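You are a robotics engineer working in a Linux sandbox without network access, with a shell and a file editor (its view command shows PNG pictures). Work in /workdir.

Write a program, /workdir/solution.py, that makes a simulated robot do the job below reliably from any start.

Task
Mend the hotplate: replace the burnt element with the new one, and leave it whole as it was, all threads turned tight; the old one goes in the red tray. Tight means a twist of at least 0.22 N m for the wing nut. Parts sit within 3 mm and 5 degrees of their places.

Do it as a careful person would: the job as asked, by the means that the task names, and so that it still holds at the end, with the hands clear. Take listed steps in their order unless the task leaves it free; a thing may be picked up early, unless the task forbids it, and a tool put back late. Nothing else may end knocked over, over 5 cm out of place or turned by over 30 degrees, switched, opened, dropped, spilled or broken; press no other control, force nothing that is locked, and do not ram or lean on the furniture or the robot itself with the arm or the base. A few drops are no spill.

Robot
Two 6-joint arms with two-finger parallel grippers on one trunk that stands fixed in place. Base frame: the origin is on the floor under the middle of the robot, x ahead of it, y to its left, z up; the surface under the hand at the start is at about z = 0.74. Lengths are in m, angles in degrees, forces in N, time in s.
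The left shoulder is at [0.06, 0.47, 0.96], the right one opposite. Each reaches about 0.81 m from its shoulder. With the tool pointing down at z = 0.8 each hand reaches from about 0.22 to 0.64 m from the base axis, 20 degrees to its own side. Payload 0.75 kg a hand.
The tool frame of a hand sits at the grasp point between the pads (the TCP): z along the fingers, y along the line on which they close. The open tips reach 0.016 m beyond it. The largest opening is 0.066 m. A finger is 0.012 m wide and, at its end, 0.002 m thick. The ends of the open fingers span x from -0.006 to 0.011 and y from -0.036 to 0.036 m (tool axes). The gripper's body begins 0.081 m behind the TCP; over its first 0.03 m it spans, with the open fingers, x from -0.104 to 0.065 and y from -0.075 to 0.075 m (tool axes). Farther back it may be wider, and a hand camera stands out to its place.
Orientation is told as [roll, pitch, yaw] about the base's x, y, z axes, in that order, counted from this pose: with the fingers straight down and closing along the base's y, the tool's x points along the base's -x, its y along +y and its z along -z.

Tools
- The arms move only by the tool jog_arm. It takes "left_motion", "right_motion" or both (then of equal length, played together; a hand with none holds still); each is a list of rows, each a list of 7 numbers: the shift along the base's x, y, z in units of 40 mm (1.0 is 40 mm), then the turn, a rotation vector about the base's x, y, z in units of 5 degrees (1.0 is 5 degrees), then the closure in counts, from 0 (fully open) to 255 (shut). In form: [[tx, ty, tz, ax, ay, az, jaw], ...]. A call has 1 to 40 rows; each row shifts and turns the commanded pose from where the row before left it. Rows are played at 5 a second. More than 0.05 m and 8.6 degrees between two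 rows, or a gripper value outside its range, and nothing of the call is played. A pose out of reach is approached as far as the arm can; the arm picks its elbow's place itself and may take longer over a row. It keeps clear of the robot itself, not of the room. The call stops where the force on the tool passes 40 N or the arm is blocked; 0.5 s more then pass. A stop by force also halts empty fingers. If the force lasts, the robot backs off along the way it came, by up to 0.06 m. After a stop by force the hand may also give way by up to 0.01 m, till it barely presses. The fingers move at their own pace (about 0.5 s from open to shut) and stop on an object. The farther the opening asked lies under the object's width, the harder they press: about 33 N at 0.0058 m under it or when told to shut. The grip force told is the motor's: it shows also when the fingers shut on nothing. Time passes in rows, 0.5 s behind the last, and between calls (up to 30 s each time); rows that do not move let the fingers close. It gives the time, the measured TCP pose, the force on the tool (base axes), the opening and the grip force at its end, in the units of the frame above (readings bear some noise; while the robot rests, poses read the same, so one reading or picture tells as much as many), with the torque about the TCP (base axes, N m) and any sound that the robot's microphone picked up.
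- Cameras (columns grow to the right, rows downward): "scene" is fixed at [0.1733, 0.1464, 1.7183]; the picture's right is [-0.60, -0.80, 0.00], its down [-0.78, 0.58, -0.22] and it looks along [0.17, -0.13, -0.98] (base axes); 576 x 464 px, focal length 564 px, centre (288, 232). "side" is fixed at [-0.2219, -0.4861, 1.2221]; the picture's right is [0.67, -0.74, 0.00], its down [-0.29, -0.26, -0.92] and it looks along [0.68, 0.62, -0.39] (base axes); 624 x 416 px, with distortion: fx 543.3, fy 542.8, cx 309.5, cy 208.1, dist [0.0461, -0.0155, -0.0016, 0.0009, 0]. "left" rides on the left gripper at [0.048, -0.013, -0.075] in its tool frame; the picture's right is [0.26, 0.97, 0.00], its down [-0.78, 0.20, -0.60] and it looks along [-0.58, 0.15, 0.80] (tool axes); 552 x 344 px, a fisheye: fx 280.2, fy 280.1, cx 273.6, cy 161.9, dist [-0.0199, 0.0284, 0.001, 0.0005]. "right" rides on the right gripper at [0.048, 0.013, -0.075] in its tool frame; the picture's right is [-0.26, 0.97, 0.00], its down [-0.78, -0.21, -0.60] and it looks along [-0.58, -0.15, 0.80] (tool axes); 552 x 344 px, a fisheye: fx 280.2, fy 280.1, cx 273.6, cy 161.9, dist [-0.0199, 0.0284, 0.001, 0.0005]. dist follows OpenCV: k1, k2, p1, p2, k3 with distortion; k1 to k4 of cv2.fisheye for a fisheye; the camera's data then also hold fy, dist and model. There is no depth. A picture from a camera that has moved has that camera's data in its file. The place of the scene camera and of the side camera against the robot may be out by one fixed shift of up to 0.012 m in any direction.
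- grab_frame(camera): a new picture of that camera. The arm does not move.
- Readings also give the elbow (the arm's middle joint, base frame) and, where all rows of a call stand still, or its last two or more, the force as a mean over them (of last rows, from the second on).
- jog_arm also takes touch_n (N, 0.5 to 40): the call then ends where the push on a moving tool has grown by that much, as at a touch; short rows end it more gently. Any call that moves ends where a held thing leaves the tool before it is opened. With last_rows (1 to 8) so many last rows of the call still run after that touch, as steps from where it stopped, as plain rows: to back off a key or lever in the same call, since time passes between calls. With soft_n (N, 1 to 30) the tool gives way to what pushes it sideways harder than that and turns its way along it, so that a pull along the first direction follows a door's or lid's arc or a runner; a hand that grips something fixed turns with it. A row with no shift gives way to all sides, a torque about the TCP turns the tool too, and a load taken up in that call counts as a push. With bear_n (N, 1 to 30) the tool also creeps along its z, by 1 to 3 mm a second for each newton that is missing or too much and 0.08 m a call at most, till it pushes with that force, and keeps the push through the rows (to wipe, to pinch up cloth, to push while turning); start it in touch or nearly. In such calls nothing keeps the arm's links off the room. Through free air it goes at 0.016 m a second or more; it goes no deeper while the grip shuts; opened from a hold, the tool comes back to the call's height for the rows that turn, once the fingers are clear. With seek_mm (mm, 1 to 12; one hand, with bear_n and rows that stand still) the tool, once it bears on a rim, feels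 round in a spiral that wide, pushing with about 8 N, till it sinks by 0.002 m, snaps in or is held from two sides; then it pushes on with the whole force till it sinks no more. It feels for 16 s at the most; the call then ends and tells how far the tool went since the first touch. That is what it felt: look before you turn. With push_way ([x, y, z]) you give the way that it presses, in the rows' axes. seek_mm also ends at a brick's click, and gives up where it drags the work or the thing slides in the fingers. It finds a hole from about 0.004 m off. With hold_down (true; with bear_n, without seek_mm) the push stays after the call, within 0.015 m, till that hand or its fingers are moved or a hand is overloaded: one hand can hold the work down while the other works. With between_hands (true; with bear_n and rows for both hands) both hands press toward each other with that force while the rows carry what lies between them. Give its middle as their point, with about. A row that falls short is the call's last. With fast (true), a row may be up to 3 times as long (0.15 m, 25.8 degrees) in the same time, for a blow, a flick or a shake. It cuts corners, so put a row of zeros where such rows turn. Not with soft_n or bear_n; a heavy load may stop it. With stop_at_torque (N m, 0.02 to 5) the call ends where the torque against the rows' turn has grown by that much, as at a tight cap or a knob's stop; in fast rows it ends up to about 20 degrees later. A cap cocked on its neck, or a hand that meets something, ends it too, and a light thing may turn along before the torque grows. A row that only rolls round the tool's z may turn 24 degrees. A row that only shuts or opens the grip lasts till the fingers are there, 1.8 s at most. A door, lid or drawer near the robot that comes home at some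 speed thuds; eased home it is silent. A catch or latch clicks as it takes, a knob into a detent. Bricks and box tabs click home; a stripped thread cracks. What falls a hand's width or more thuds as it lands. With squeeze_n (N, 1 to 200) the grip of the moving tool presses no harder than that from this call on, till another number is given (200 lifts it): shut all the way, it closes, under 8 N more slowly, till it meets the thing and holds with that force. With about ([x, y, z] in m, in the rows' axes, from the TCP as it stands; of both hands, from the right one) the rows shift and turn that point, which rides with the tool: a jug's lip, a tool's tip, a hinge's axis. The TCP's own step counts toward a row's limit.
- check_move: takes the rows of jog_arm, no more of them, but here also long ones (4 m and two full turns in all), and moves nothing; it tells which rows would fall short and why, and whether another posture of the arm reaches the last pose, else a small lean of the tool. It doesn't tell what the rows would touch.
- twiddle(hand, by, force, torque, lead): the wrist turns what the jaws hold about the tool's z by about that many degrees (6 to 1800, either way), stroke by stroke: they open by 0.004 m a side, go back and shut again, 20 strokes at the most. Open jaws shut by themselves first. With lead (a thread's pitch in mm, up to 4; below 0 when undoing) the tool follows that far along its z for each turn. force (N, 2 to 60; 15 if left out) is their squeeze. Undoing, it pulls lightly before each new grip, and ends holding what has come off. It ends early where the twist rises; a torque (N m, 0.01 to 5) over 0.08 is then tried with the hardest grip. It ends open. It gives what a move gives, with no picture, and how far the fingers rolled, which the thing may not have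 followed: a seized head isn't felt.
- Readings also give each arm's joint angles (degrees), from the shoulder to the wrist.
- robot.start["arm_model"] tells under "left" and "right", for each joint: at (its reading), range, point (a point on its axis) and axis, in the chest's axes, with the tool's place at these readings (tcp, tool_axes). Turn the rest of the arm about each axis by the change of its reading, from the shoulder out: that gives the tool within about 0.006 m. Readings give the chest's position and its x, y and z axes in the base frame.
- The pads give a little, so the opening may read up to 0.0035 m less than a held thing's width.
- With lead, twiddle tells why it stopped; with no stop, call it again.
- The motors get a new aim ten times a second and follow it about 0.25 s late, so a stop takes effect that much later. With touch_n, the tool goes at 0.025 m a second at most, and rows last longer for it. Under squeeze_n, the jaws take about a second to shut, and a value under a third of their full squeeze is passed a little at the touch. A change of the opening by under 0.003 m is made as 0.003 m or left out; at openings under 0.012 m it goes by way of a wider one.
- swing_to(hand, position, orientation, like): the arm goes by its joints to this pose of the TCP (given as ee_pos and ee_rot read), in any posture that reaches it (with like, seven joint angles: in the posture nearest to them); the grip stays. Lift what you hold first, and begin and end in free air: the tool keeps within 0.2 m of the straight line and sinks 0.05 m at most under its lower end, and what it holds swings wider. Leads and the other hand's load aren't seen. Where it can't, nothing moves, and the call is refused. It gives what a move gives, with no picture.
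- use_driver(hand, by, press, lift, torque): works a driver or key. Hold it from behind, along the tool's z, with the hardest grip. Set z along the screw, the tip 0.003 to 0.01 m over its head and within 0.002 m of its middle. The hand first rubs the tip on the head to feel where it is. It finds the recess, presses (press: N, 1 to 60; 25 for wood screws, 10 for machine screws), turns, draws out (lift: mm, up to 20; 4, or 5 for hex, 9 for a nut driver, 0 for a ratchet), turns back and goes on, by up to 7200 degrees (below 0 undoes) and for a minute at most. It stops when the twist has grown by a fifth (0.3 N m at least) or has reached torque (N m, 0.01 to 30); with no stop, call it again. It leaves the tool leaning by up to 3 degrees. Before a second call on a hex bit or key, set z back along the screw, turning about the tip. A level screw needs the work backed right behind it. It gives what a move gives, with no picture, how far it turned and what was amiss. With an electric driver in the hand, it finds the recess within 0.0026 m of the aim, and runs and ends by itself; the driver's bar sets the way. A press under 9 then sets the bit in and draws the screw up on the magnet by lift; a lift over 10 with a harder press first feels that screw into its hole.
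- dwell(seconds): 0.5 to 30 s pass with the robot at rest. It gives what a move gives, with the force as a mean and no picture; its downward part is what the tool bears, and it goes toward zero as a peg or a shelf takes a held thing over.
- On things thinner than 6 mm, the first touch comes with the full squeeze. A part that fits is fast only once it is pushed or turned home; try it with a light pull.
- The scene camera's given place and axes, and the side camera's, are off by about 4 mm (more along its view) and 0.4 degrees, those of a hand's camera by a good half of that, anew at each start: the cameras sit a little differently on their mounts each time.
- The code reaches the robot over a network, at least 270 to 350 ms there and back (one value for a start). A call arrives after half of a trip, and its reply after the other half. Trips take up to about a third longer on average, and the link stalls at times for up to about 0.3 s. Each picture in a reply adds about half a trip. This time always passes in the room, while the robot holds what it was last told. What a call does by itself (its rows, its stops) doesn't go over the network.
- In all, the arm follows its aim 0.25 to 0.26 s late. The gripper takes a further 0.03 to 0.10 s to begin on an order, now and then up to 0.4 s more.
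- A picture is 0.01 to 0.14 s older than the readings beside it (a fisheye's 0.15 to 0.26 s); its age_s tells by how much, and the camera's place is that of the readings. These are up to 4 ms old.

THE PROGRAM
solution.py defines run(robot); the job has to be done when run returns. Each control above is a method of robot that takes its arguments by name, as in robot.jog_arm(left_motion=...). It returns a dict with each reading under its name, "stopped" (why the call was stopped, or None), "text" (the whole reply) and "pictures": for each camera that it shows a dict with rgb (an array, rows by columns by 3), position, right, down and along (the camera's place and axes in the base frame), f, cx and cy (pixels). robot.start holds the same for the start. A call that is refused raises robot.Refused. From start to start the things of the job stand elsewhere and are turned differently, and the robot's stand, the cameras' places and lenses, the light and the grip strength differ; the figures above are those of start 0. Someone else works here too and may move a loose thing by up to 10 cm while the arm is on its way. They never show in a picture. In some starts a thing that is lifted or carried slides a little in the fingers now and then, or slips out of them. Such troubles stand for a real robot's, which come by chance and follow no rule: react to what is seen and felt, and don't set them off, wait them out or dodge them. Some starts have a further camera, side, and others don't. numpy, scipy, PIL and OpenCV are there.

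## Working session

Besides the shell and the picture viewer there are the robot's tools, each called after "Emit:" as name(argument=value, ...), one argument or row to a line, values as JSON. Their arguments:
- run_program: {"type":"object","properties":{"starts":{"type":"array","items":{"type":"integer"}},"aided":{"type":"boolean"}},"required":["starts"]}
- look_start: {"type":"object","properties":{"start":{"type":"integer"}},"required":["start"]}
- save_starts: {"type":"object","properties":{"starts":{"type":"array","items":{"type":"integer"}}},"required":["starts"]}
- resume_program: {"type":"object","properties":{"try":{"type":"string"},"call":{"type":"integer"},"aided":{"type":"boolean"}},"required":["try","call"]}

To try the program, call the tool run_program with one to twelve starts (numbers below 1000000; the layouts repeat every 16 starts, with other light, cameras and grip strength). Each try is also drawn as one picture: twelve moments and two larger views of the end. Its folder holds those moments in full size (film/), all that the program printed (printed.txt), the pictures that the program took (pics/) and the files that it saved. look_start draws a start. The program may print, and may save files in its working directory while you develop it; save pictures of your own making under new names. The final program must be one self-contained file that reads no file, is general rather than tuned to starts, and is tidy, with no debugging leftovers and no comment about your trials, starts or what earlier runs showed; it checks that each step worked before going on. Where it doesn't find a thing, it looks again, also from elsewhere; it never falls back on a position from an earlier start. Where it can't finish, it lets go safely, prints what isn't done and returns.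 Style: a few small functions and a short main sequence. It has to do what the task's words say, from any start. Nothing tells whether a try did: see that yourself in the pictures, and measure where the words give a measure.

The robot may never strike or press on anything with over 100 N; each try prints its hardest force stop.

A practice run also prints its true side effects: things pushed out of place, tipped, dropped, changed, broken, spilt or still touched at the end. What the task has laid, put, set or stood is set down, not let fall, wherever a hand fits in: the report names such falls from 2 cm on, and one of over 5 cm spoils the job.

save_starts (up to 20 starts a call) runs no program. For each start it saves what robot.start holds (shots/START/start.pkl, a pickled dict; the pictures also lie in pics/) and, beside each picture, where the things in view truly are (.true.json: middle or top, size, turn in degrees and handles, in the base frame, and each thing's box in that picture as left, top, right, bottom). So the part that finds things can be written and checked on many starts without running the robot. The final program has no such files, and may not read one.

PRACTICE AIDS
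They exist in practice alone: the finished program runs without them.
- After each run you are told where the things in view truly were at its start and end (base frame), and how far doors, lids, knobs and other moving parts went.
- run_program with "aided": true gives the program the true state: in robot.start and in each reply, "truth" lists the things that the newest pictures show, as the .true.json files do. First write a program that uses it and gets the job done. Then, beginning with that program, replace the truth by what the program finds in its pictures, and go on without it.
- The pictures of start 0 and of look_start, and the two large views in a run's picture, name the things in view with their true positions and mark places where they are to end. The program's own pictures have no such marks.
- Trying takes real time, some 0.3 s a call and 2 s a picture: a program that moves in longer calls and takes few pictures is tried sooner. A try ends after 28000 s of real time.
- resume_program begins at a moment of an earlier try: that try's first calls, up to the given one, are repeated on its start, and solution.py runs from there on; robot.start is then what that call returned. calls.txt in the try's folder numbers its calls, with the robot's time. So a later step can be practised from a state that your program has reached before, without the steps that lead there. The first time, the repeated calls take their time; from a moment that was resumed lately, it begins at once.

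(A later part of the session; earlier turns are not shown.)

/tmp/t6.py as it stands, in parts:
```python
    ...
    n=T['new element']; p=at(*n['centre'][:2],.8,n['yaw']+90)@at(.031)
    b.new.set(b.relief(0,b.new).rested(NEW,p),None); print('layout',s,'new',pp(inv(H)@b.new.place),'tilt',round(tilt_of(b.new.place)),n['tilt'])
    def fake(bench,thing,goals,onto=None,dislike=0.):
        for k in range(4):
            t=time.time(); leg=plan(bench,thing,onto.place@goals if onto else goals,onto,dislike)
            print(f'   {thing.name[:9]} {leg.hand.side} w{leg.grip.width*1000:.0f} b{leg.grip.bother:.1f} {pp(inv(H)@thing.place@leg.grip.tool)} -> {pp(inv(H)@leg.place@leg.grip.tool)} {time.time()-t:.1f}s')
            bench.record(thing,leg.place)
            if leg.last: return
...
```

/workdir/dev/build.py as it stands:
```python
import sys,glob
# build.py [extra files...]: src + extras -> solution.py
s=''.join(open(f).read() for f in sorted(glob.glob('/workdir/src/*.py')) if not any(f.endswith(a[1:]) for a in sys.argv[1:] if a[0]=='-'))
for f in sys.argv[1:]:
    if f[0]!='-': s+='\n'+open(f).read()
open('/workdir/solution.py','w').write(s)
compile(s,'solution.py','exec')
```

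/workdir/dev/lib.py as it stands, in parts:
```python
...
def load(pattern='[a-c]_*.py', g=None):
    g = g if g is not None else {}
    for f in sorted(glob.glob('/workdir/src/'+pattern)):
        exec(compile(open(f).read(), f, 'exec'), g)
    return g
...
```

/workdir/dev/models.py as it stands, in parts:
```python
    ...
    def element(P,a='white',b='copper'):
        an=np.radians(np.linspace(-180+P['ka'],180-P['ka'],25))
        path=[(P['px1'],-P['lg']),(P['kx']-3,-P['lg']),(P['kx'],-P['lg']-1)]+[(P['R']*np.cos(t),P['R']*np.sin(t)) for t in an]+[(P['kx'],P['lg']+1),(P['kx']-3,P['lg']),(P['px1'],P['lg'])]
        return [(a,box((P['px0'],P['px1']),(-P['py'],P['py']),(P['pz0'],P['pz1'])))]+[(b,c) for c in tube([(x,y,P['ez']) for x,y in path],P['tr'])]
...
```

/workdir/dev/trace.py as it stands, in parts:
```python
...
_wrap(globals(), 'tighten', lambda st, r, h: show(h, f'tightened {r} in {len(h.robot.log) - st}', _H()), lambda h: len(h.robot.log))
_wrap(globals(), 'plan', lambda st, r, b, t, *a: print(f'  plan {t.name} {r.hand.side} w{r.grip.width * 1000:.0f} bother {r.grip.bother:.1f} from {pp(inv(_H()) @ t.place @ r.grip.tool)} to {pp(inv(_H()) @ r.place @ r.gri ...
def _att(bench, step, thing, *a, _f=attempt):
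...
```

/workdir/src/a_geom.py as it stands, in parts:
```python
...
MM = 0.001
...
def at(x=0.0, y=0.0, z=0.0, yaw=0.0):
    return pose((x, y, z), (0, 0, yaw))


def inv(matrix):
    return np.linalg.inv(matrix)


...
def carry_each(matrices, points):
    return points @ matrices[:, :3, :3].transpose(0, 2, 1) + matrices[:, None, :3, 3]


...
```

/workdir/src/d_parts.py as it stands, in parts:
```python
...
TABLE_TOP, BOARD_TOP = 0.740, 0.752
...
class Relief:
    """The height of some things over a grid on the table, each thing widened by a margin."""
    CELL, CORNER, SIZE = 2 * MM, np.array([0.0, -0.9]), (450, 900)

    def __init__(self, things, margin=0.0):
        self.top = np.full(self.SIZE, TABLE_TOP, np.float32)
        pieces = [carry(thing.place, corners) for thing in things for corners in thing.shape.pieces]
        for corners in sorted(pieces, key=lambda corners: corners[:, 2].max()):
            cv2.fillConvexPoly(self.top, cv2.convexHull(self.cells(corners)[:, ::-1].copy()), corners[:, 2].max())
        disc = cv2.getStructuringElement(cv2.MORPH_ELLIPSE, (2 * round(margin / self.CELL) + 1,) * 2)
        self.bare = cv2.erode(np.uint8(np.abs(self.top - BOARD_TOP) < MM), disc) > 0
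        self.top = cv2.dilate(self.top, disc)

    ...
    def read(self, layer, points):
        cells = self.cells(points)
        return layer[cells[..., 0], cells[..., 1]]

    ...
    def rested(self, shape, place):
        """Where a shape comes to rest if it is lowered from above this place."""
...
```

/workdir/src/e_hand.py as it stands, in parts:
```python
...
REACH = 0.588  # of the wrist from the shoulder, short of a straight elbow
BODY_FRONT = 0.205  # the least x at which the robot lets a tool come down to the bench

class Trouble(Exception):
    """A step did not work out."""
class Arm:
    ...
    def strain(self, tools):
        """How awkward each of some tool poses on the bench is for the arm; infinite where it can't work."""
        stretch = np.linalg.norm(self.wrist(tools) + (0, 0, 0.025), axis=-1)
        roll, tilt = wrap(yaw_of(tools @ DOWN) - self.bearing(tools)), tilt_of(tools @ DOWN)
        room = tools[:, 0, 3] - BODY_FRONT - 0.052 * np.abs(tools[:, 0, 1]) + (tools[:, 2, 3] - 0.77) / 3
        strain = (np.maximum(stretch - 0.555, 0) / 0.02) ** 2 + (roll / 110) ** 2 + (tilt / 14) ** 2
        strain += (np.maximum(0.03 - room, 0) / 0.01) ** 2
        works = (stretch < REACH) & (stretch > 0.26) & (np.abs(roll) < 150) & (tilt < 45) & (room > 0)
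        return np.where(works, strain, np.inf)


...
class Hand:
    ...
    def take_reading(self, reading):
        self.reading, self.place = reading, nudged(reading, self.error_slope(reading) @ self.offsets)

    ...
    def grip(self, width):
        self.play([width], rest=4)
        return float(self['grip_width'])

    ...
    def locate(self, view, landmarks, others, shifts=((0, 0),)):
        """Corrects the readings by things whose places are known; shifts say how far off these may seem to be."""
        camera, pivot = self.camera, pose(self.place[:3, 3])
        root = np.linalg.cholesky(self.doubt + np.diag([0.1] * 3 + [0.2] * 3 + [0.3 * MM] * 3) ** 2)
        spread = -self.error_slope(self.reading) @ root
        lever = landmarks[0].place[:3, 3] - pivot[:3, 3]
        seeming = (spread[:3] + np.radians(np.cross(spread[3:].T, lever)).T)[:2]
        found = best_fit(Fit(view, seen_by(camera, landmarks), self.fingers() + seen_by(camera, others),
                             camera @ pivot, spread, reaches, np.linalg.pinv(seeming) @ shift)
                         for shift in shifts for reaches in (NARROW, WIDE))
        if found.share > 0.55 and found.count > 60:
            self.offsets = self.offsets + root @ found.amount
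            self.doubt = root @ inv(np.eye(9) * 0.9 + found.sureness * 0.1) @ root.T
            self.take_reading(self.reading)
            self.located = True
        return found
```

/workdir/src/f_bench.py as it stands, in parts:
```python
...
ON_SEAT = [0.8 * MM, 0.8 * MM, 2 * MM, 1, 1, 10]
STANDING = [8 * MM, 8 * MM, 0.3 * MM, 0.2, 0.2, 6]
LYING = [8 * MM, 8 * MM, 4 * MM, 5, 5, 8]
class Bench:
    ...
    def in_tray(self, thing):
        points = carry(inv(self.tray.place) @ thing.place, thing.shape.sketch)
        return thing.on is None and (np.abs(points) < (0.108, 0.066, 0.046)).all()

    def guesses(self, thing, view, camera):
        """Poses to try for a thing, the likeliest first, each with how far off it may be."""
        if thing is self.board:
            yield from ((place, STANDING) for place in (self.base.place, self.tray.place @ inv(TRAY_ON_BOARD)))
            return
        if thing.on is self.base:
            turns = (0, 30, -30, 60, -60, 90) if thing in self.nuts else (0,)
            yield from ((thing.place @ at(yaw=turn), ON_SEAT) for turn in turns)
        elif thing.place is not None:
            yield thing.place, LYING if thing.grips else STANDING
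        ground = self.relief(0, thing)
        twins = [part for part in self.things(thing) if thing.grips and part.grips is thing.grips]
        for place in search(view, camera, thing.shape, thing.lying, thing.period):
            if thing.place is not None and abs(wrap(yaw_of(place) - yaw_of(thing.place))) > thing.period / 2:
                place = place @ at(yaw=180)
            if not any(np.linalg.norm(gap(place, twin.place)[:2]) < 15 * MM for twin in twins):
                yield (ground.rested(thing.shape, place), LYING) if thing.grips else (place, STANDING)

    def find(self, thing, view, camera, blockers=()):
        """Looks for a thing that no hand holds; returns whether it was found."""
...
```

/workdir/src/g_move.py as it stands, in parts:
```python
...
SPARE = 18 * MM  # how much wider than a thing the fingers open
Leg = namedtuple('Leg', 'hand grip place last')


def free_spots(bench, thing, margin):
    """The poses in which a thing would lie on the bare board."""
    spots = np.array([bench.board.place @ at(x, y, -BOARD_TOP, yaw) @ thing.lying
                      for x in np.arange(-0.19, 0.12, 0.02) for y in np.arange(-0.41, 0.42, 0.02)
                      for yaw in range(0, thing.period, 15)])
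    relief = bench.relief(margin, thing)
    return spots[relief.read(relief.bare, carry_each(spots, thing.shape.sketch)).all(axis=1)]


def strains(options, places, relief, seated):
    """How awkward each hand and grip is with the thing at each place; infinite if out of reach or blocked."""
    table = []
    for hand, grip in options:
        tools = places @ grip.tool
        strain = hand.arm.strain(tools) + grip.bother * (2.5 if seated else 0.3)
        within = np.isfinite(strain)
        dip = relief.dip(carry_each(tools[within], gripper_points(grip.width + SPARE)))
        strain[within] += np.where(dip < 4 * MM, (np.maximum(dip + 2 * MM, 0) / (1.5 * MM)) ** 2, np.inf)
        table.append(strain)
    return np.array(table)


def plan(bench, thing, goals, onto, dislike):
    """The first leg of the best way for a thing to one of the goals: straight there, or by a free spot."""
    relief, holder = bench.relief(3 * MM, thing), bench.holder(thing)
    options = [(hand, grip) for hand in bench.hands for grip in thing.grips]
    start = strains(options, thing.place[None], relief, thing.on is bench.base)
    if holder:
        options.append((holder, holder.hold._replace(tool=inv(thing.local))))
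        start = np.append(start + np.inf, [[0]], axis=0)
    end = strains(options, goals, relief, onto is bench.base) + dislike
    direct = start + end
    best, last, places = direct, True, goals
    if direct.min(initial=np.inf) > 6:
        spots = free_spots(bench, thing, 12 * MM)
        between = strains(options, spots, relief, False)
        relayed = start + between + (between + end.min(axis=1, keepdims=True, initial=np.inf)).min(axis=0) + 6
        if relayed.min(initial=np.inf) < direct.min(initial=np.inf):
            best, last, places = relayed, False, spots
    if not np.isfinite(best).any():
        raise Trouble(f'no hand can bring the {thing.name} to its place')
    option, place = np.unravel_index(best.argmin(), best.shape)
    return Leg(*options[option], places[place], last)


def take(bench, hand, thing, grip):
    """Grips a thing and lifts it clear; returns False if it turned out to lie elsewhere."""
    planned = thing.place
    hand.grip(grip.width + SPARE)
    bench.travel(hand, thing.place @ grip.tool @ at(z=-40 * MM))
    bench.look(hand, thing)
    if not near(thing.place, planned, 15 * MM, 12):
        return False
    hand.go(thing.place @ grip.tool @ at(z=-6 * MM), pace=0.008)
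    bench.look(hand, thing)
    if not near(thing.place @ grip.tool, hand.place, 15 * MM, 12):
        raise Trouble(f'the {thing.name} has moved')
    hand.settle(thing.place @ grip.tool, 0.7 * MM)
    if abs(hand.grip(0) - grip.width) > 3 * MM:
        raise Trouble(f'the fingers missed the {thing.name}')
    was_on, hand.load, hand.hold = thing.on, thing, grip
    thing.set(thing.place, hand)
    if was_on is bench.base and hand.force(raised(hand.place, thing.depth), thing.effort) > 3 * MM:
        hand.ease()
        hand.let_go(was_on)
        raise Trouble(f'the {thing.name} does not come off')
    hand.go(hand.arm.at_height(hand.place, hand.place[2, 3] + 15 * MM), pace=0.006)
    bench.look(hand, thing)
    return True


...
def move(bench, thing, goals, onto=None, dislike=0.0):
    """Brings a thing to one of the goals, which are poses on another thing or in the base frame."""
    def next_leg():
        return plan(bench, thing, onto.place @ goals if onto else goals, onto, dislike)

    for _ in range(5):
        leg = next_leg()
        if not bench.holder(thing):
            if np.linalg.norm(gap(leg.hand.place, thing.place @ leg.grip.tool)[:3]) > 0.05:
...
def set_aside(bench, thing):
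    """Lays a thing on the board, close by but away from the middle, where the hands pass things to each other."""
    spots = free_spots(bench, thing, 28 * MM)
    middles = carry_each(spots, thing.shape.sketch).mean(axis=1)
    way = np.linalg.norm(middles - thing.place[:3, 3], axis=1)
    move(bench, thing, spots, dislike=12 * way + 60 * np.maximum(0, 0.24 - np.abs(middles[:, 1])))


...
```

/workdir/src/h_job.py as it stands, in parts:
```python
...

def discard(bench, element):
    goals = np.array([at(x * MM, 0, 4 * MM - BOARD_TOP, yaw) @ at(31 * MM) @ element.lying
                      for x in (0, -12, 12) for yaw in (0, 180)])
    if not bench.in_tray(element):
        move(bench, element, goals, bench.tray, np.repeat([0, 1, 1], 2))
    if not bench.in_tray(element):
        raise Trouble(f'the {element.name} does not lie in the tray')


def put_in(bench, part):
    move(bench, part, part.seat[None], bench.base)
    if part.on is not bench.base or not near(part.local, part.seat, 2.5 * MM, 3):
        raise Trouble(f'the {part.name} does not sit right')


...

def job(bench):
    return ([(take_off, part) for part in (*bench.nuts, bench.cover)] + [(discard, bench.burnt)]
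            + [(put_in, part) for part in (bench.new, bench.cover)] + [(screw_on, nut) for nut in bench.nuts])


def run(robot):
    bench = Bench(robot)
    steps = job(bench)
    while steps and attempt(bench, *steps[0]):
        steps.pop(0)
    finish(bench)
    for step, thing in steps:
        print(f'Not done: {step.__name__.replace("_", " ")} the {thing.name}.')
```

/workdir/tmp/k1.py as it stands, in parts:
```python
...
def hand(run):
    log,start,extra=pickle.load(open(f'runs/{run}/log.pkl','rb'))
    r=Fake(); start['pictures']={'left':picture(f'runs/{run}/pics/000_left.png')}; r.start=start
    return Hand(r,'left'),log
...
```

```bash
cd /workdir && python3 - <<'EOF'
p='src/g_move.py'; s=open(p).read()
old=s[s.index("def plan("):s.index("def take(")]
new='''def plan(bench, thing, goals, onto=None, dislike=0.0):
    """The first leg of the best way for a thing to one of the goals: straight there, or by a free spot."""
    relief, holder = bench.relief(3 * MM, thing), bench.holder(thing)
    options = [(hand, grip) for hand in bench.hands for grip in thing.grips]
    start = strains(options, thing.place[None], relief, thing.on is bench.base)
    if holder:
        options.append((holder, holder.hold._replace(tool=inv(thing.local))))
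        start = np.append(start + np.inf, [[0]], axis=0)
    places = onto.place @ goals if onto else goals
    end = strains(options, places, relief, onto is bench.base) + dislike
    costs, last = start + end, True
    if onto and costs.min() > 6:
        spots = free_spots(bench, thing, 10 * MM)
        between = strains(options, spots, relief, False)
        relayed = start + between + (between + end.min(axis=1, keepdims=True)).min(axis=0) + 3
        if relayed.min(initial=np.inf) < costs.min():
            costs, last, places = relayed, False, spots
    if not np.isfinite(costs).any():
        return None
    option, place = np.unravel_index(costs.argmin(), costs.shape)
    return Leg(*options[option], places[place], last, costs.min())


'''
s=s.replace(old,new).replace("'hand grip place last'","'hand grip place last cost'")
s=s.replace('''    def next_leg():
        return plan(bench, thing, onto.place @ goals if onto else goals, onto, dislike)
''','''    def next_leg():
        leg = plan(bench, thing, goals, onto, dislike)
        if not leg:
            raise Trouble(f'no hand can bring the {thing.name} to its place')
        return leg
''')
s=s.replace("grip.bother * (2.5 if seated else 0.3)","grip.bother * (4 if seated else 0.5)")
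open(p,'w').write(s)
p='/tmp/t6.py'; s=open(p).read()
s=s.replace("leg=plan(bench,thing,onto.place@goals if onto else goals,onto,dislike)","leg=plan(bench,thing,goals,onto,dislike)\n            if not leg: raise Trouble('no plan '+thing.name)").replace("{time.time()-t:.1f}s')","cost {leg.cost:.1f}')").replace("print('layout',s,","print('layout',s,H[:2,3],")
open(p,'w').write(s)
EOF
python3 /tmp/t6.py > /tmp/o.txt 2>&1; grep -v "wing\|right win\|cover" /tmp/o.txt | sed 's/| lean//g' | cut -c1-150
```

```text
layout 0 [0.39 0.18] new (13.5 -211.6 -14.3  0.0 0.0 yaw 10.0) tilt 0 0
   burnt ele left w37 b0.0 (-102.5 0.0 50.0  -0.0 -0.0 yaw 0.0) -> (-48.9 -150.0 32.1  -4.8 0.0 yaw 180.0) cost 6.5
   burnt ele right w37 b0.0 (-48.9 -150.0 32.1  -4.8 0.0 yaw 180.0) -> (-90.1 -367.0 36.1  4.8 -0.0 yaw 0.0) cost 2.0
   new eleme left w37 b0.0 (-87.4 -229.4 35.7  -0.0 -0.0 yaw 10.0) -> (-102.5 0.0 50.0  -0.0 -0.0 yaw 0.0) cost 1.8
layout 1 [0.39 0.13] new (30.0 -220.0 -14.3  0.0 0.0 yaw 0.0) tilt 0 0
   burnt ele left w37 b0.0 (-102.5 0.0 50.0  -0.0 -0.0 yaw 0.0) -> (-52.3 -143.8 32.1  -4.6 -1.2 yaw -165.0) cost 6.1
   burnt ele right w37 b0.2 (-51.7 -143.7 32.1  -0.7 -0.2 yaw -165.0) -> (-90.7 -367.0 36.1  0.8 -0.0 yaw 0.0) cost 1.9
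   new eleme right w37 b0.0 (-72.5 -220.0 35.7  -0.0 -0.0 yaw 0.0) -> (-52.3 -143.8 32.1  -4.6 -1.2 yaw -165.0) cost 6.1
   new eleme left w37 b0.0 (-52.3 -143.8 32.1  -4.6 -1.2 yaw -165.0) -> (-102.5 0.0 50.0  -0.0 -0.0 yaw 0.0) cost 1.3
layout 2 [0.39 0.23] new (-5.2 -204.5 -14.3  0.0 0.0 yaw 16.0) tilt 0 0
   burnt ele left w21 b4.0 (-102.5 0.0 56.0  -0.0 0.0 yaw -90.0) -> (-150.0 -250.6 38.1  -0.0 4.8 yaw 0.0) cost 26.5
   burnt ele right w21 b4.0 (-150.0 -250.6 38.1  -0.0 4.8 yaw 0.0) -> (49.6 -367.0 42.1  -4.8 -0.0 yaw 90.0) cost 4.8
   new eleme left w37 b0.0 (-103.7 -232.7 35.7  -0.0 -0.0 yaw 16.0) -> (-102.5 0.0 50.0  -0.0 -0.0 yaw 0.0) cost 0.7
layout 3 [0.39 0.18] new (30.0 -220.0 -14.3  0.0 0.0 yaw 0.0) tilt 0 0
   burnt ele left w37 b0.0 (-102.5 0.0 50.0  -0.0 -0.0 yaw 0.0) -> (-52.3 -163.8 32.1  -4.6 -1.2 yaw -165.0) cost 6.1
   burnt ele right w37 b0.0 (-52.3 -163.8 32.1  -4.6 -1.2 yaw -165.0) -> (-90.1 -367.0 36.1  4.8 -0.0 yaw 0.0) cost 1.9
   new eleme left w37 b0.0 (-72.5 -220.0 35.7  -0.0 -0.0 yaw 0.0) -> (-102.5 0.0 50.0  -0.0 -0.0 yaw 0.0) cost 1.4
layout 4 [0.39 0.13] new (30.0 -220.0 -14.3  0.0 0.0 yaw 0.0) tilt 0 0
   burnt ele left w37 b0.0 (-102.5 0.0 50.0  -0.0 -0.0 yaw 0.0) -> (-52.3 -143.8 32.1  -4.6 -1.2 yaw -165.0) cost 6.1
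   burnt ele right w37 b0.2 (-51.7 -143.7 32.1  -0.7 -0.2 yaw -165.0) -> (-90.7 -367.0 36.1  0.8 -0.0 yaw 0.0) cost 1.9
   new eleme right w37 b0.0 (-72.5 -220.0 35.7  -0.0 -0.0 yaw 0.0) -> (-52.3 -143.8 32.1  -4.6 -1.2 yaw -165.0) cost 6.1
   new eleme left w37 b0.0 (-52.3 -143.8 32.1  -4.6 -1.2 yaw -165.0) -> (-102.5 0.0 50.0  -0.0 -0.0 yaw 0.0) cost 1.3
layout 5 [0.44 0.13] new (-103.6 -163.3 -26.2  0.6 4.7 yaw 83.0) tilt 5 5
   burnt ele right w21 b10.8 (-102.5 -3.9 55.1  -0.0 -25.1 yaw 90.0) -> (-89.7 -370.9 41.2  4.3 -25.1 yaw 87.7) cost 60.5
   new eleme right w37 b0.2 (-115.6 -261.2 32.1  0.1 0.8 yaw 83.0) -> (-156.3 -131.7 32.1  0.2 -0.7 yaw -75.0) cost 5.2
   new eleme left w37 b0.0 (-156.2 -132.3 32.1  1.2 -4.6 yaw -75.0) -> (-102.5 0.0 50.0  -0.0 -0.0 yaw 0.0) cost 0.3
layout 6 [0.44 0.13] new (4.2 -195.7 -17.6  -5.1 12.9 yaw -165.8) tilt 14 16
   burnt ele left w37 b0.0 (-102.5 0.0 50.0  -0.0 -0.0 yaw 0.0) -> (-156.2 -132.3 32.1  1.2 -4.6 yaw -75.0) cost 5.2
   burnt ele right w37 b0.2 (-156.3 -131.7 32.1  0.2 -0.7 yaw -75.0) -> (-90.7 -367.0 36.1  0.8 -0.0 yaw 0.0) cost 1.9
   new eleme left w21 b10.8 (97.6 -154.4 38.2  -10.4 35.3 yaw -77.3) -> (-127.8 -131.7 37.2  -25.4 2.4 yaw -17.3) cost 27.5
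   new eleme left w37 b0.0 (-123.8 -132.3 32.1  -1.2 -4.6 yaw -105.0) -> (-102.5 0.0 50.0  -0.0 -0.0 yaw 0.0) cost 0.5
layout 7 [0.39 0.13] new (28.3 -184.1 -16.7  -1.5 12.0 yaw 11.9) tilt 12 15
   burnt ele left w37 b0.0 (-102.5 0.0 50.0  -0.0 -0.0 yaw 0.0) -> (-52.3 -143.8 32.1  -4.6 -1.2 yaw -165.0) cost 6.1
   burnt ele right w37 b0.2 (-51.7 -143.7 32.1  -0.7 -0.2 yaw -165.0) -> (-90.7 -367.0 36.1  0.8 -0.0 yaw 0.0) cost 1.9
   new eleme left w37 b0.0 (-73.3 -194.8 34.0  -1.5 12.0 yaw 11.9) -> (-102.5 0.0 50.0  -0.0 -0.0 yaw 0.0) cost 1.5
layout 8 [0.49 0.18] new (36.5 -175.9 -17.2  0.7 14.3 yaw 3.8) tilt 14 15
   burnt ele left w37 b0.0 (-102.5 0.0 50.0  -0.0 -0.0 yaw 0.0) -> (-180.6 -142.4 32.1  2.4 -4.1 yaw -60.0) cost 4.9
   burnt ele right w37 b0.0 (-180.6 -142.4 32.1  2.4 -4.1 yaw -60.0) -> (-90.1 -367.0 36.1  4.8 -0.0 yaw 0.0) cost 1.6
   new eleme left w37 b0.0 (-65.1 -170.2 34.2  0.7 14.3 yaw 3.8) -> (-102.5 0.0 50.0  -0.0 -0.0 yaw 0.0) cost 1.4
layout 9 [0.44 0.08] new (30.0 -220.0 -14.3  0.0 0.0 yaw 0.0) tilt 0 0
   burnt ele left w37 b0.0 (-102.5 0.0 50.0  -0.0 -0.0 yaw 0.0) -> (-150.0 -108.9 32.1  -0.0 -4.8 yaw -90.0) cost 7.0
   burnt ele right w37 b3.2 (-150.0 -108.3 32.1  0.0 -0.8 yaw 90.0) -> (50.7 -367.0 36.1  -0.8 -0.0 yaw -0.0) cost 3.3
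   new eleme right w37 b0.0 (-72.5 -220.0 35.7  -0.0 -0.0 yaw 0.0) -> (-156.2 -92.3 32.1  1.2 -4.6 yaw -75.0) cost 5.2
   new eleme left w37 b0.0 (-156.2 -92.3 32.1  1.2 -4.6 yaw -75.0) -> (-102.5 0.0 50.0  -0.0 -0.0 yaw 0.0) cost 0.4
layout 10 [0.44 0.08] new (-56.3 -173.3 -18.6  -0.7 12.9 yaw 12.8) tilt 13 13
   burnt ele left w37 b0.0 (-102.5 0.0 50.0  -0.0 -0.0 yaw 0.0) -> (-176.2 52.3 32.1  1.2 4.6 yaw 75.0) cost 18.8
   burnt ele right w37 b3.6 (-176.9 49.5 31.9  -3.6 -13.6 yaw 75.0) -> (-93.1 -367.0 35.9  -14.1 -0.0 yaw 0.0) cost 11.2
   new eleme left w37 b0.0 (-156.9 -184.6 34.1  -0.7 12.9 yaw 12.8) -> (-102.5 0.0 50.0  -0.0 -0.0 yaw 0.0) cost 2.7
layout 11 [0.39 0.03] new (30.0 -220.0 -14.3  0.0 0.0 yaw 0.0) tilt 0 0
   burnt ele right w37 b0.0 (-102.5 0.0 50.0  -0.0 -0.0 yaw 0.0) -> (-90.1 -367.0 36.1  4.8 -0.0 yaw 0.0) cost 0.5
   new eleme right w37 b0.0 (-72.5 -220.0 35.7  -0.0 -0.0 yaw 0.0) -> (-102.5 0.0 50.0  -0.0 -0.0 yaw 0.0) cost 0.5
layout 12 [0.49 0.18] new (5.3 -224.7 -12.3  -0.1 3.1 yaw -95.0) tilt 3 3
   burnt ele left w37 b0.0 (-102.5 0.0 50.0  -0.0 -0.0 yaw 0.0) -> (-180.6 -142.4 32.1  2.4 -4.1 yaw -60.0) cost 4.9
   burnt ele right w37 b0.0 (-180.6 -142.4 32.1  2.4 -4.1 yaw -60.0) -> (-90.1 -367.0 36.1  4.8 -0.0 yaw 0.0) cost 1.6
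   new eleme left w37 b0.6 (14.3 -118.8 32.0  0.6 11.0 yaw -95.1) -> (-103.8 0.0 49.9  -8.0 -0.0 yaw 0.0) cost 6.1
layout 13 [0.39 0.08] new (30.0 -220.0 -14.3  0.0 0.0 yaw 0.0) tilt 0 0
   burnt ele left w37 b0.2 (-103.1 0.0 50.0  -4.0 -0.0 yaw 0.0) -> (-99.1 -141.9 32.1  -0.4 -0.7 yaw -120.0) cost 9.6
   burnt ele right w37 b3.2 (-99.1 -141.9 32.1  -0.4 -0.7 yaw 60.0) -> (50.7 -367.0 36.1  -0.8 -0.0 yaw -0.0) cost 3.2
   new eleme right w37 b3.0 (-72.5 -220.0 35.7  0.0 -0.0 yaw 180.0) -> (-103.8 -132.3 32.1  -1.2 -4.6 yaw 75.0) cost 9.5
   new eleme left w37 b0.2 (-103.7 -131.7 32.1  -0.2 -0.7 yaw -105.0) -> (-103.1 0.0 50.0  -4.0 -0.0 yaw 0.0) cost 2.0
layout 14 [0.44 0.23] new (30.0 -220.0 -14.3  0.0 0.0 yaw 0.0) tilt 0 0
   burnt ele left w37 b0.0 (-102.5 0.0 50.0  -0.0 -0.0 yaw 0.0) -> (-156.2 -267.7 32.1  1.2 4.6 yaw 75.0) cost 5.3
   burnt ele right w37 b0.2 (-156.3 -268.3 32.1  0.2 0.7 yaw 75.0) -> (-90.7 -367.0 36.1  0.8 -0.0 yaw 0.0) cost 0.4
   new eleme left w37 b0.0 (-72.5 -220.0 35.7  -0.0 -0.0 yaw 0.0) -> (-102.5 0.0 50.0  -0.0 -0.0 yaw 0.0) cost 0.4
layout 15 [0.44 0.13] new (-66.3 -229.7 -15.5  -1.2 0.8 yaw -4.0) tilt 1 2
   burnt ele right w21 b10.8 (-102.5 -3.9 55.1  -0.0 -25.1 yaw 90.0) -> (-89.7 -370.9 41.2  4.3 -25.1 yaw 87.7) cost 60.5
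   new eleme right w37 b0.0 (-169.6 -221.8 32.2  -1.2 0.8 yaw -4.0) -> (-156.2 -132.3 32.1  1.2 -4.6 yaw -75.0) cost 5.4
   new eleme left w37 b0.0 (-156.2 -132.3 32.1  1.2 -4.6 yaw -75.0) -> (-102.5 0.0 50.0  -0.0 -0.0 yaw 0.0) cost 0.3
```

```bash
cd /workdir && python3 - <<'EOF'
p='src/d_parts.py'; s=open(p).read()
s=s.replace('''    """The height of some things over a grid on the table, each thing widened by a margin."""''','''    """A grid on the table: top is the height of some things, widened by a margin; room the bare board all round."""''')
s=s.replace('''        self.bare = cv2.erode(np.uint8(np.abs(self.top - BOARD_TOP) < MM), disc) > 0
''','''        self.room = self.CELL * cv2.distanceTransform(np.uint8(np.abs(self.top - BOARD_TOP) < MM), cv2.DIST_L2, 3)
''')
open(p,'w').write(s)
p='src/g_move.py'; s=open(p).read()
old=s[s.index("def free_spots("):s.index("def strains(")]
s=s.replace(old,'''def free_spots(bench, thing):
    """The poses in which a thing would lie on the bare board, and how cramped it would be in each."""
    spots = np.array([bench.board.place @ at(x, y, -BOARD_TOP, yaw) @ thing.lying
                      for x in np.arange(-0.19, 0.12, 0.02) for y in np.arange(-0.41, 0.42, 0.02)
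                      for yaw in range(0, thing.period, 15)])
    relief = bench.relief(0, thing)
    room = relief.read(relief.room, carry_each(spots, thing.shape.sketch)).min(axis=1)
    return spots[room > 10 * MM], (np.maximum(35 * MM - room[room > 10 * MM], 0) / (15 * MM)) ** 2


''')
s=s.replace('''        spots = free_spots(bench, thing, 10 * MM)
        between = strains(options, spots, relief, False)
''','''        spots, cramped = free_spots(bench, thing)
        between = strains(options, spots, relief, False) + cramped / 2
''')
s=s.replace('''    spots = free_spots(bench, thing, 28 * MM)
''','''    spots, cramped = free_spots(bench, thing)
''').replace("dislike=12 * way + 60 * np.maximum(0, 0.24 - np.abs(middles[:, 1])))","dislike=2 * cramped + 8 * way + 60 * np.maximum(0, 0.26 - np.abs(middles[:, 1])))")
s=s.replace("min(axis=0) + 3","min(axis=0) + 2")
open(p,'w').write(s)
p='src/h_job.py'; s=open(p).read()
old=s[s.index("def discard("):s.index("def put_in(")]
s=s.replace(old,'''def in_the_tray(element):
    return np.array([at(0, 0, 4 * MM - BOARD_TOP, yaw) @ at(31 * MM) @ element.lying for yaw in (0, 180)])


def take_out(bench, element):
    """Straight to the tray if the way is easy; else aside, till the other element has made room."""
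    leg = plan(bench, element, in_the_tray(element), bench.tray)
    (discard if leg and leg.cost < 13 else take_off)(bench, element)


def discard(bench, element):
    if not bench.in_tray(element):
        move(bench, element, in_the_tray(element), bench.tray)
    if not bench.in_tray(element):
        raise Trouble(f'the {element.name} does not lie in the tray')


''')
old=s[s.index("def job("):s.index("def run(")]
s=s.replace(old,'''def job(bench):
    return [*((take_off, part) for part in (*bench.nuts, bench.cover)),
            (take_out, bench.burnt), (put_in, bench.new), (discard, bench.burnt), (put_in, bench.cover),
            *((screw_on, nut) for nut in bench.nuts)]


''')
open(p,'w').write(s)
p='src/f_bench.py'; s=open(p).read()
old=s[s.index("        if thing.on is self.base:\n            turns"):s.index("        twins = ")]
s=s.replace(old,'''        ground = self.relief(0, thing)
        if thing.on is self.base:
            turns = (0, 30, -30, 60, -60, 90) if thing in self.nuts else (0,)
            yield from ((thing.place @ at(yaw=turn), ON_SEAT) for turn in turns)
        elif thing.place is not None and thing.grips:
            yield from ((place, LYING) for place in (ground.rested(thing.shape, thing.place), thing.place))
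        elif thing.place is not None:
            yield thing.place, STANDING
''')
open(p,'w').write(s)
EOF
python3 /tmp/t6.py > /tmp/o.txt 2>&1; awk '/^layout/{l=$0; n=0; printf "\n%s %s%s: ", $2,$3,$4} /->/{n++; split($0,a,"-> \\("); split(a[2],b," "); if (n<=3 || $1=="burnt" || $1=="new") printf "%s/%s(%.0f,%.0f,y%.0f)c%s ", substr($1,1,3), substr($(($1=="cover")?2:3),1,1), b[1],b[2],b[9],$NF} /TROUBLE/{printf "%s", $0}' /tmp/o.txt
```

```text
0 [0.390.18]: lef/l(10,150,y0)c0.8 rig/l(-50,150,y0)c1.9 cov/l(-10,290,y0)c2.5 bur/l(-49,-150,y180)c6.9 bur/r(-90,-367,y0)c2.0 new/l(-102,0,y0)c1.8 
1 [0.390.13]: lef/l(10,150,y0)c0.8 rig/l(-50,150,y0)c1.9 cov/l(-10,290,y0)c2.5 bur/l(-52,-144,y-165)c6.5 bur/r(-91,-367,y0)c1.9 new/r(-32,-144,y-165)c6.1 new/l(-102,0,y0)c1.6 
2 [0.390.23]: lef/l(10,150,y0)c0.8 rig/l(-50,150,y0)c1.8 cov/l(-10,290,y0)c2.4 bur/l(-78,178,y135)c8.5 new/l(-102,0,y0)c0.7 bur/l(-99,-238,y-60)c7.3 bur/r(-91,-367,y0)c0.7 
3 [0.390.18]: lef/l(10,150,y0)c0.8 rig/l(-50,150,y0)c1.9 cov/l(-10,290,y0)c2.5 bur/l(-62,-139,y-150)c6.9 bur/r(-90,-367,y0)c2.4 new/l(-102,0,y0)c1.4 
4 [0.390.13]: lef/l(10,150,y0)c0.8 rig/l(-50,150,y0)c1.9 cov/l(-10,290,y0)c2.5 bur/l(-52,-144,y-165)c6.5 bur/r(-91,-367,y0)c1.9 new/r(-32,-144,y-165)c6.2 new/l(-102,0,y0)c1.6 
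5 [0.440.13]: lef/l(10,150,y0)c0.8 rig/l(-50,150,y0)c2.1 cov/l(-10,290,y0)c2.5 bur/l(-130,271,y-90)c4.5 new/r(-156,-112,y-75)c5.1 new/l(-102,0,y0)c0.3 bur/l(-156,-112,y-75)c5.4 bur/r(-91,-367,y0)c1.9 
6 [0.440.13]: lef/l(10,150,y0)c0.8 rig/l(-50,150,y0)c2.1 cov/l(-10,290,y0)c2.5 bur/l(-156,-112,y-75)c5.1 bur/r(-91,-367,y0)c1.9 new/l(-134,-129,y-2)c27.4 new/l(-102,0,y0)c0.4 
7 [0.390.13]: lef/l(10,150,y0)c0.8 rig/l(-50,150,y0)c1.9 cov/l(-10,290,y0)c2.5 bur/l(-52,-144,y-165)c7.2 bur/r(-91,-367,y0)c1.9 new/l(-102,0,y0)c1.5 
8 [0.490.18]: lef/l(10,150,y0)c0.8 rig/l(-50,150,y0)c2.2 cov/l(-10,290,y0)c2.4 bur/l(-181,-142,y-60)c6.0 bur/r(-90,-367,y0)c1.6 new/l(-102,0,y0)c1.4 
9 [0.440.08]: lef/l(10,190,y0)c1.1 rig/l(-51,190,y0)c5.8 cov/l(-90,310,y0)c2.9 bur/l(-150,-109,y-90)c7.6 bur/r(51,-367,y-0)c3.3 new/r(-156,-112,y-75)c5.6 new/l(-102,0,y0)c0.8 
10 [0.440.08]: lef/l(10,190,y0)c1.1 rig/l(-51,190,y0)c5.7 cov/l(-90,310,y0)c2.9 bur/l(70,351,y-90)c5.6 new/l(-102,0,y0)c2.7 bur/l(-156,-112,y-75)c5.5 bur/r(-91,-367,y0)c1.8 
11 [0.390.03]: lef/l(10,230,y0)c1.4 rig/r(-130,-250,y30)c4.3 cov/l(-90,310,y0)c2.9 bur/r(-90,-367,y0)c0.5 new/r(-102,0,y0)c0.5 
12 [0.490.18]: lef/l(10,150,y0)c0.8 rig/l(-50,150,y0)c2.2 cov/l(-10,290,y0)c2.4 bur/l(-181,-142,y-60)c6.0 bur/r(-90,-367,y0)c1.6 new/l(-104,0,y0)c6.1 
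13 [0.390.08]: lef/l(10,190,y0)c1.1 rig/l(-50,190,y0)c2.9 cov/l(-10,330,y0)c3.0 bur/l(-99,-142,y-120)c10.3 bur/r(51,-367,y-0)c3.2 new/r(-104,-132,y75)c9.4 new/l(-103,0,y0)c2.0 
14 [0.440.23]: lef/l(10,150,y0)c0.8 rig/l(-170,30,y0)c1.8 cov/l(-90,230,y0)c2.1 bur/l(-156,-268,y75)c6.7 bur/r(-91,-367,y0)c0.4 new/l(-102,0,y0)c0.4 
15 [0.440.13]: lef/l(10,150,y0)c0.8 rig/l(-50,150,y0)c2.1 cov/l(-10,290,y0)c2.5 bur/l(-130,271,y-90)c4.5 new/r(-156,-112,y-75)c5.3 new/l(-102,0,y0)c0.3 bur/l(-156,-112,y-75)c5.4 bur/r(-91,-367,y0)c1.9 
```

```bash
cd /workdir && python3 - <<'EOF'
p='src/e_hand.py'; s=open(p).read()
s=s.replace("BODY_FRONT = 0.205  # the least x at which the robot lets a tool come down to the bench","BODY_FRONT = 0.145  # ahead of the shoulders; no nearer does the robot let a tool come down to the bench")
s=s.replace("room = tools[:, 0, 3] - BODY_FRONT - 0.052 * np.abs(tools[:, 0, 1]) + (tools[:, 2, 3] - 0.77) / 3",
"room = tools[:, 0, 3] - self.shoulder[0] - BODY_FRONT - 0.052 * np.abs(tools[:, 0, 1])")
s=s.replace("""            self.take_reading(self.reading)
            self.located = True""","""            self.take_reading(self.reading)
            self.arm.shoulder, self.located = self.arm.points[1] + self.offsets[6:], True""")
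open(p,'w').write(s)
p='dev/trace.py'; s=open(p).read()
s=s.replace("r.hand.side} w{r.grip.width * 1000:.0f} bother {r.grip.bother:.1f}","r.hand.side} w{r.grip.width * 1000:.0f} cost {r.cost:.1f}").replace("{_time.process_time() - st:.1f}s'), lambda *a: _time.process_time())","{_time.process_time() - st:.1f}s') if r else print('  no plan'), lambda *a: _time.process_time())")
open(p,'w').write(s)
EOF
cat > dev/v.sh <<'EOF'
#!/bin/bash
# v.sh RUNDIR [from-regex] : compact log
sed -n "/${2:-.}/,\$p" $1/printed.txt | sed 's/ M [-0-9. ]* w / w /; s/| lean/|/g; s/ yaw / y/g; s/ q6 .*[0-9] *$//' | { [ -n "$T" ] && cat || sed 's/ TRUE.*//'; } | cut -c1-${W:-175}
EOF
chmod +x dev/v.sh
python3 - <<'EOF'
import pickle,numpy as np
s=pickle.load(open('/workdir/shots/0/start.pkl','rb')); m=s['arm_model']['left']; p=np.array(m['point']); print(p, m['range'], m['tcp'])
print(np.linalg.norm(p[3]-p[1]), np.linalg.norm(p[5]-p[3]), np.linalg.norm(np.array(m['tcp'])-p[5]))
EOF
echo "RESUME='/workdir/runs/012_start0/ck_3.pkl'" > /tmp/r.py; python3 dev/build.py dev/log.py dev/trace.py /tmp/r.py; sed -n 312,315p runs/012_start0/calls.txt | cut -c1-100
```

```text
[[ 0.06    0.47   -0.0481]
 [ 0.06    0.47    0.    ]
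 [ 0.06    0.47    0.    ]
 [ 0.1804  0.4213  0.2769]
 [ 0.365   0.3466  0.2593]
 [ 0.4574  0.3092  0.2504]
 [ 0.4563  0.3098  0.1457]] [[-175.0, 175.0], [-104.0, 70.0], [0.0, 0.0], [2.0, 178.0], [-175.0, 175.0], [-105.0, 126.0], [-175.0, 175.0]] [0.4554, 0.3103, 0.0507]
0.30584548386399296 0.29999609997464965 0.19971304414083724
312 561.8 s jog_arm
313 562.1 s grab_frame
314 564.6 s jog_arm
315 567.9 s jog_arm
```

Emit:
resume_program(
  try="012_start0",
  call=313,
  aided=true,
)

```text
start 0: the program ran to its end; ended at 925 s after 183 calls; force stops 0; side effects: hot cover is still touched; picture: runs/014_start0/film.png
truly, at the start (base frame, m): new element middle [0.373, -0.037, 0.774], turned -80.0 degrees; plate cover middle [0.39, 0.18, 0.808], turned -90.0 degrees; wing nut middle [0.39, 0.248, 0.806], turned -90.0 degrees; wing nut middle [0.39, 0.112, 0.806], turned -90.0 degrees; burnt element middle [0.359, 0.18, 0.788], turned -90.0 degrees; hot tray top [0.37, -0.187, 0.756], turned -90.0 degrees; hotplate middle [0.37, 0.18, 0.783], turned -90.0 degrees; repair board middle [0.35, 0.18, 0.754], turned -90.0 degrees; red tray middle [0.37, -0.187, 0.767], turned -90.0 degrees; hotplate leaflet middle [0.648, 0.064, 0.873], turned -91.0 degrees
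truly, at the end (base frame, m): new element middle [0.36, 0.18, 0.788], turned -90.0 degrees; plate cover middle [0.272, 0.442, 0.927], turned -92.0 degrees; wing nut middle [0.388, 0.326, 0.763], turned -90.0 degrees; wing nut middle [0.228, 0.247, 0.763], turned 60.0 degrees; burnt element middle [0.371, -0.186, 0.768], turned -90.0 degrees; hot tray top [0.371, -0.187, 0.756], turned -90.0 degrees; hotplate middle [0.371, 0.18, 0.783], turned -90.0 degrees; repair board middle [0.351, 0.18, 0.754], turned -90.0 degrees; red tray middle [0.371, -0.187, 0.767], turned -90.0 degrees
2 d  at  on None TRUE [([0.388, 0.326, 0.763], -90.0, 0), ([0.228, 0.247, 0.763], 60.0, 0)]
[906.2 #489] right go miss -2.7 -0.4 -0.5 -0.1 0.3 0.0 (-118.7 -643.2 190.6 | lean -0.4 -0.1 yaw -0.3) F 7.7 0.6 -1.0 M 0.05 -0.31 -0.07 w 55.4 q6 1.9 
Trouble: no camera sees the left wing nut or the right wing nut.
== set_aside cover  real 902s cpu 44s
  no plan
Trouble: no hand can bring the cover to its place.
[908.8 #490] right go miss 0.4 0.1 -1.4 -0.1 0.2 -0.1 (-20.0 -572.2 191.5 | lean -0.3 -0.1 yaw 13.8) F -7.6 -2.0 -3.2 M 0.14 -0.27 -0.04 w 55.4 q6 -0.2 
     #491 find hotplate False 0.41/274/n10 d  at  on None TRUE [([0.371, 0.18, 0.783], -90.0, 0)]
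     #491 find tray True 1.00/151/n1 d 0.0 -0.1 0.1 0.1 0.0 0.1 at (-20.6 -373.3 0.9 | lean -0.1 -0.8 yaw -0.6) on None TRUE [([0.371, -0.187, 0.767], -90.0, 0)]
[913.5 #492] right go miss -0.1 0.0 -1.2 -0.2 0.1 -0.0 (-10.3 -406.5 191.3 | lean -0.2 -0.2 yaw 36.6) F -8.1 -6.9 -2.2 M 0.16 -0.28 0.00 w 55.4 q6 -0.2 
     #493 find hotplate True 0.90/39/n10 d -0.2 0.7 0.0 0.0 0.0 0.3 at (388.2 193.8 752.1 | lean 0.1 -0.0 yaw 0.6) on None TRUE [([0.371, 0.18, 0.783], -90.0, 0)]
     #493 find board True 0.83/127/n1 d 0.6 -0.3 0.0 -0.0 0.0 -0.1 at (1.1 -5.0 -0.0 | lean 0.0 -0.1 yaw -0.5) on None TRUE [([0.351, 0.18, 0.754], -90.0, 0)]
     #493 find burnt element True 0.81/610/n1 d 0.2 0.0 -0.0 0.1 0.2 0.1 at (5.8 -371.4 -22.1 | lean 5.4 0.8 yaw -0.2) on None TRUE [([0.371, -0.186, 0.768], -90.0, 5)]
     #493 find left wing nut False 0.39/132/n12 d  at  on None TRUE [([0.388, 0.326, 0.763], -90.0, 0), ([0.228, 0.247, 0.763], 60.0, 0)]
     #493 find right wing nut False 0.37/139/n12 d  at  on None TRUE [([0.388, 0.326, 0.763], -90.0, 0), ([0.228, 0.247, 0.763], 60.0, 0)]
[919.6 #494] right go miss -0.6 0.9 -0.1 -0.2 0.1 0.2 (-39.2 -235.0 190.1 | lean -0.2 -0.2 yaw 53.7) F -8.5 -10.6 -3.0 M 0.28 -0.19 -0.06 w 55.4 q6 0.0 
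     #495 find left wing nut False 0.00/0/n12 d  at  on None TRUE [([0.388, 0.326, 0.763], -90.0, 0), ([0.228, 0.247, 0.763], 60.0, 0)]
     #495 find right wing nut False 0.00/0/n12 d  at  on None TRUE [([0.388, 0.326, 0.763], -90.0, 0), ([0.228, 0.247, 0.763], 60.0, 0)]
[924.7 #496] right go miss -3.2 -0.9 -0.1 -0.2 0.3 0.1 (-121.8 -642.6 190.2 | lean -0.4 -0.2 yaw -0.7) F 7.5 1.7 -0.3 M 0.02 -0.27 -0.03 w 55.4 q6 2.1 
Trouble: no camera sees the left wing nut or the right wing nut.
LEFT UNDONE [('put_in', 'cover'), ('screw_on', 'left wing nut'), ('screw_on', 'right wing nut')] real 924s cpu 50s
```

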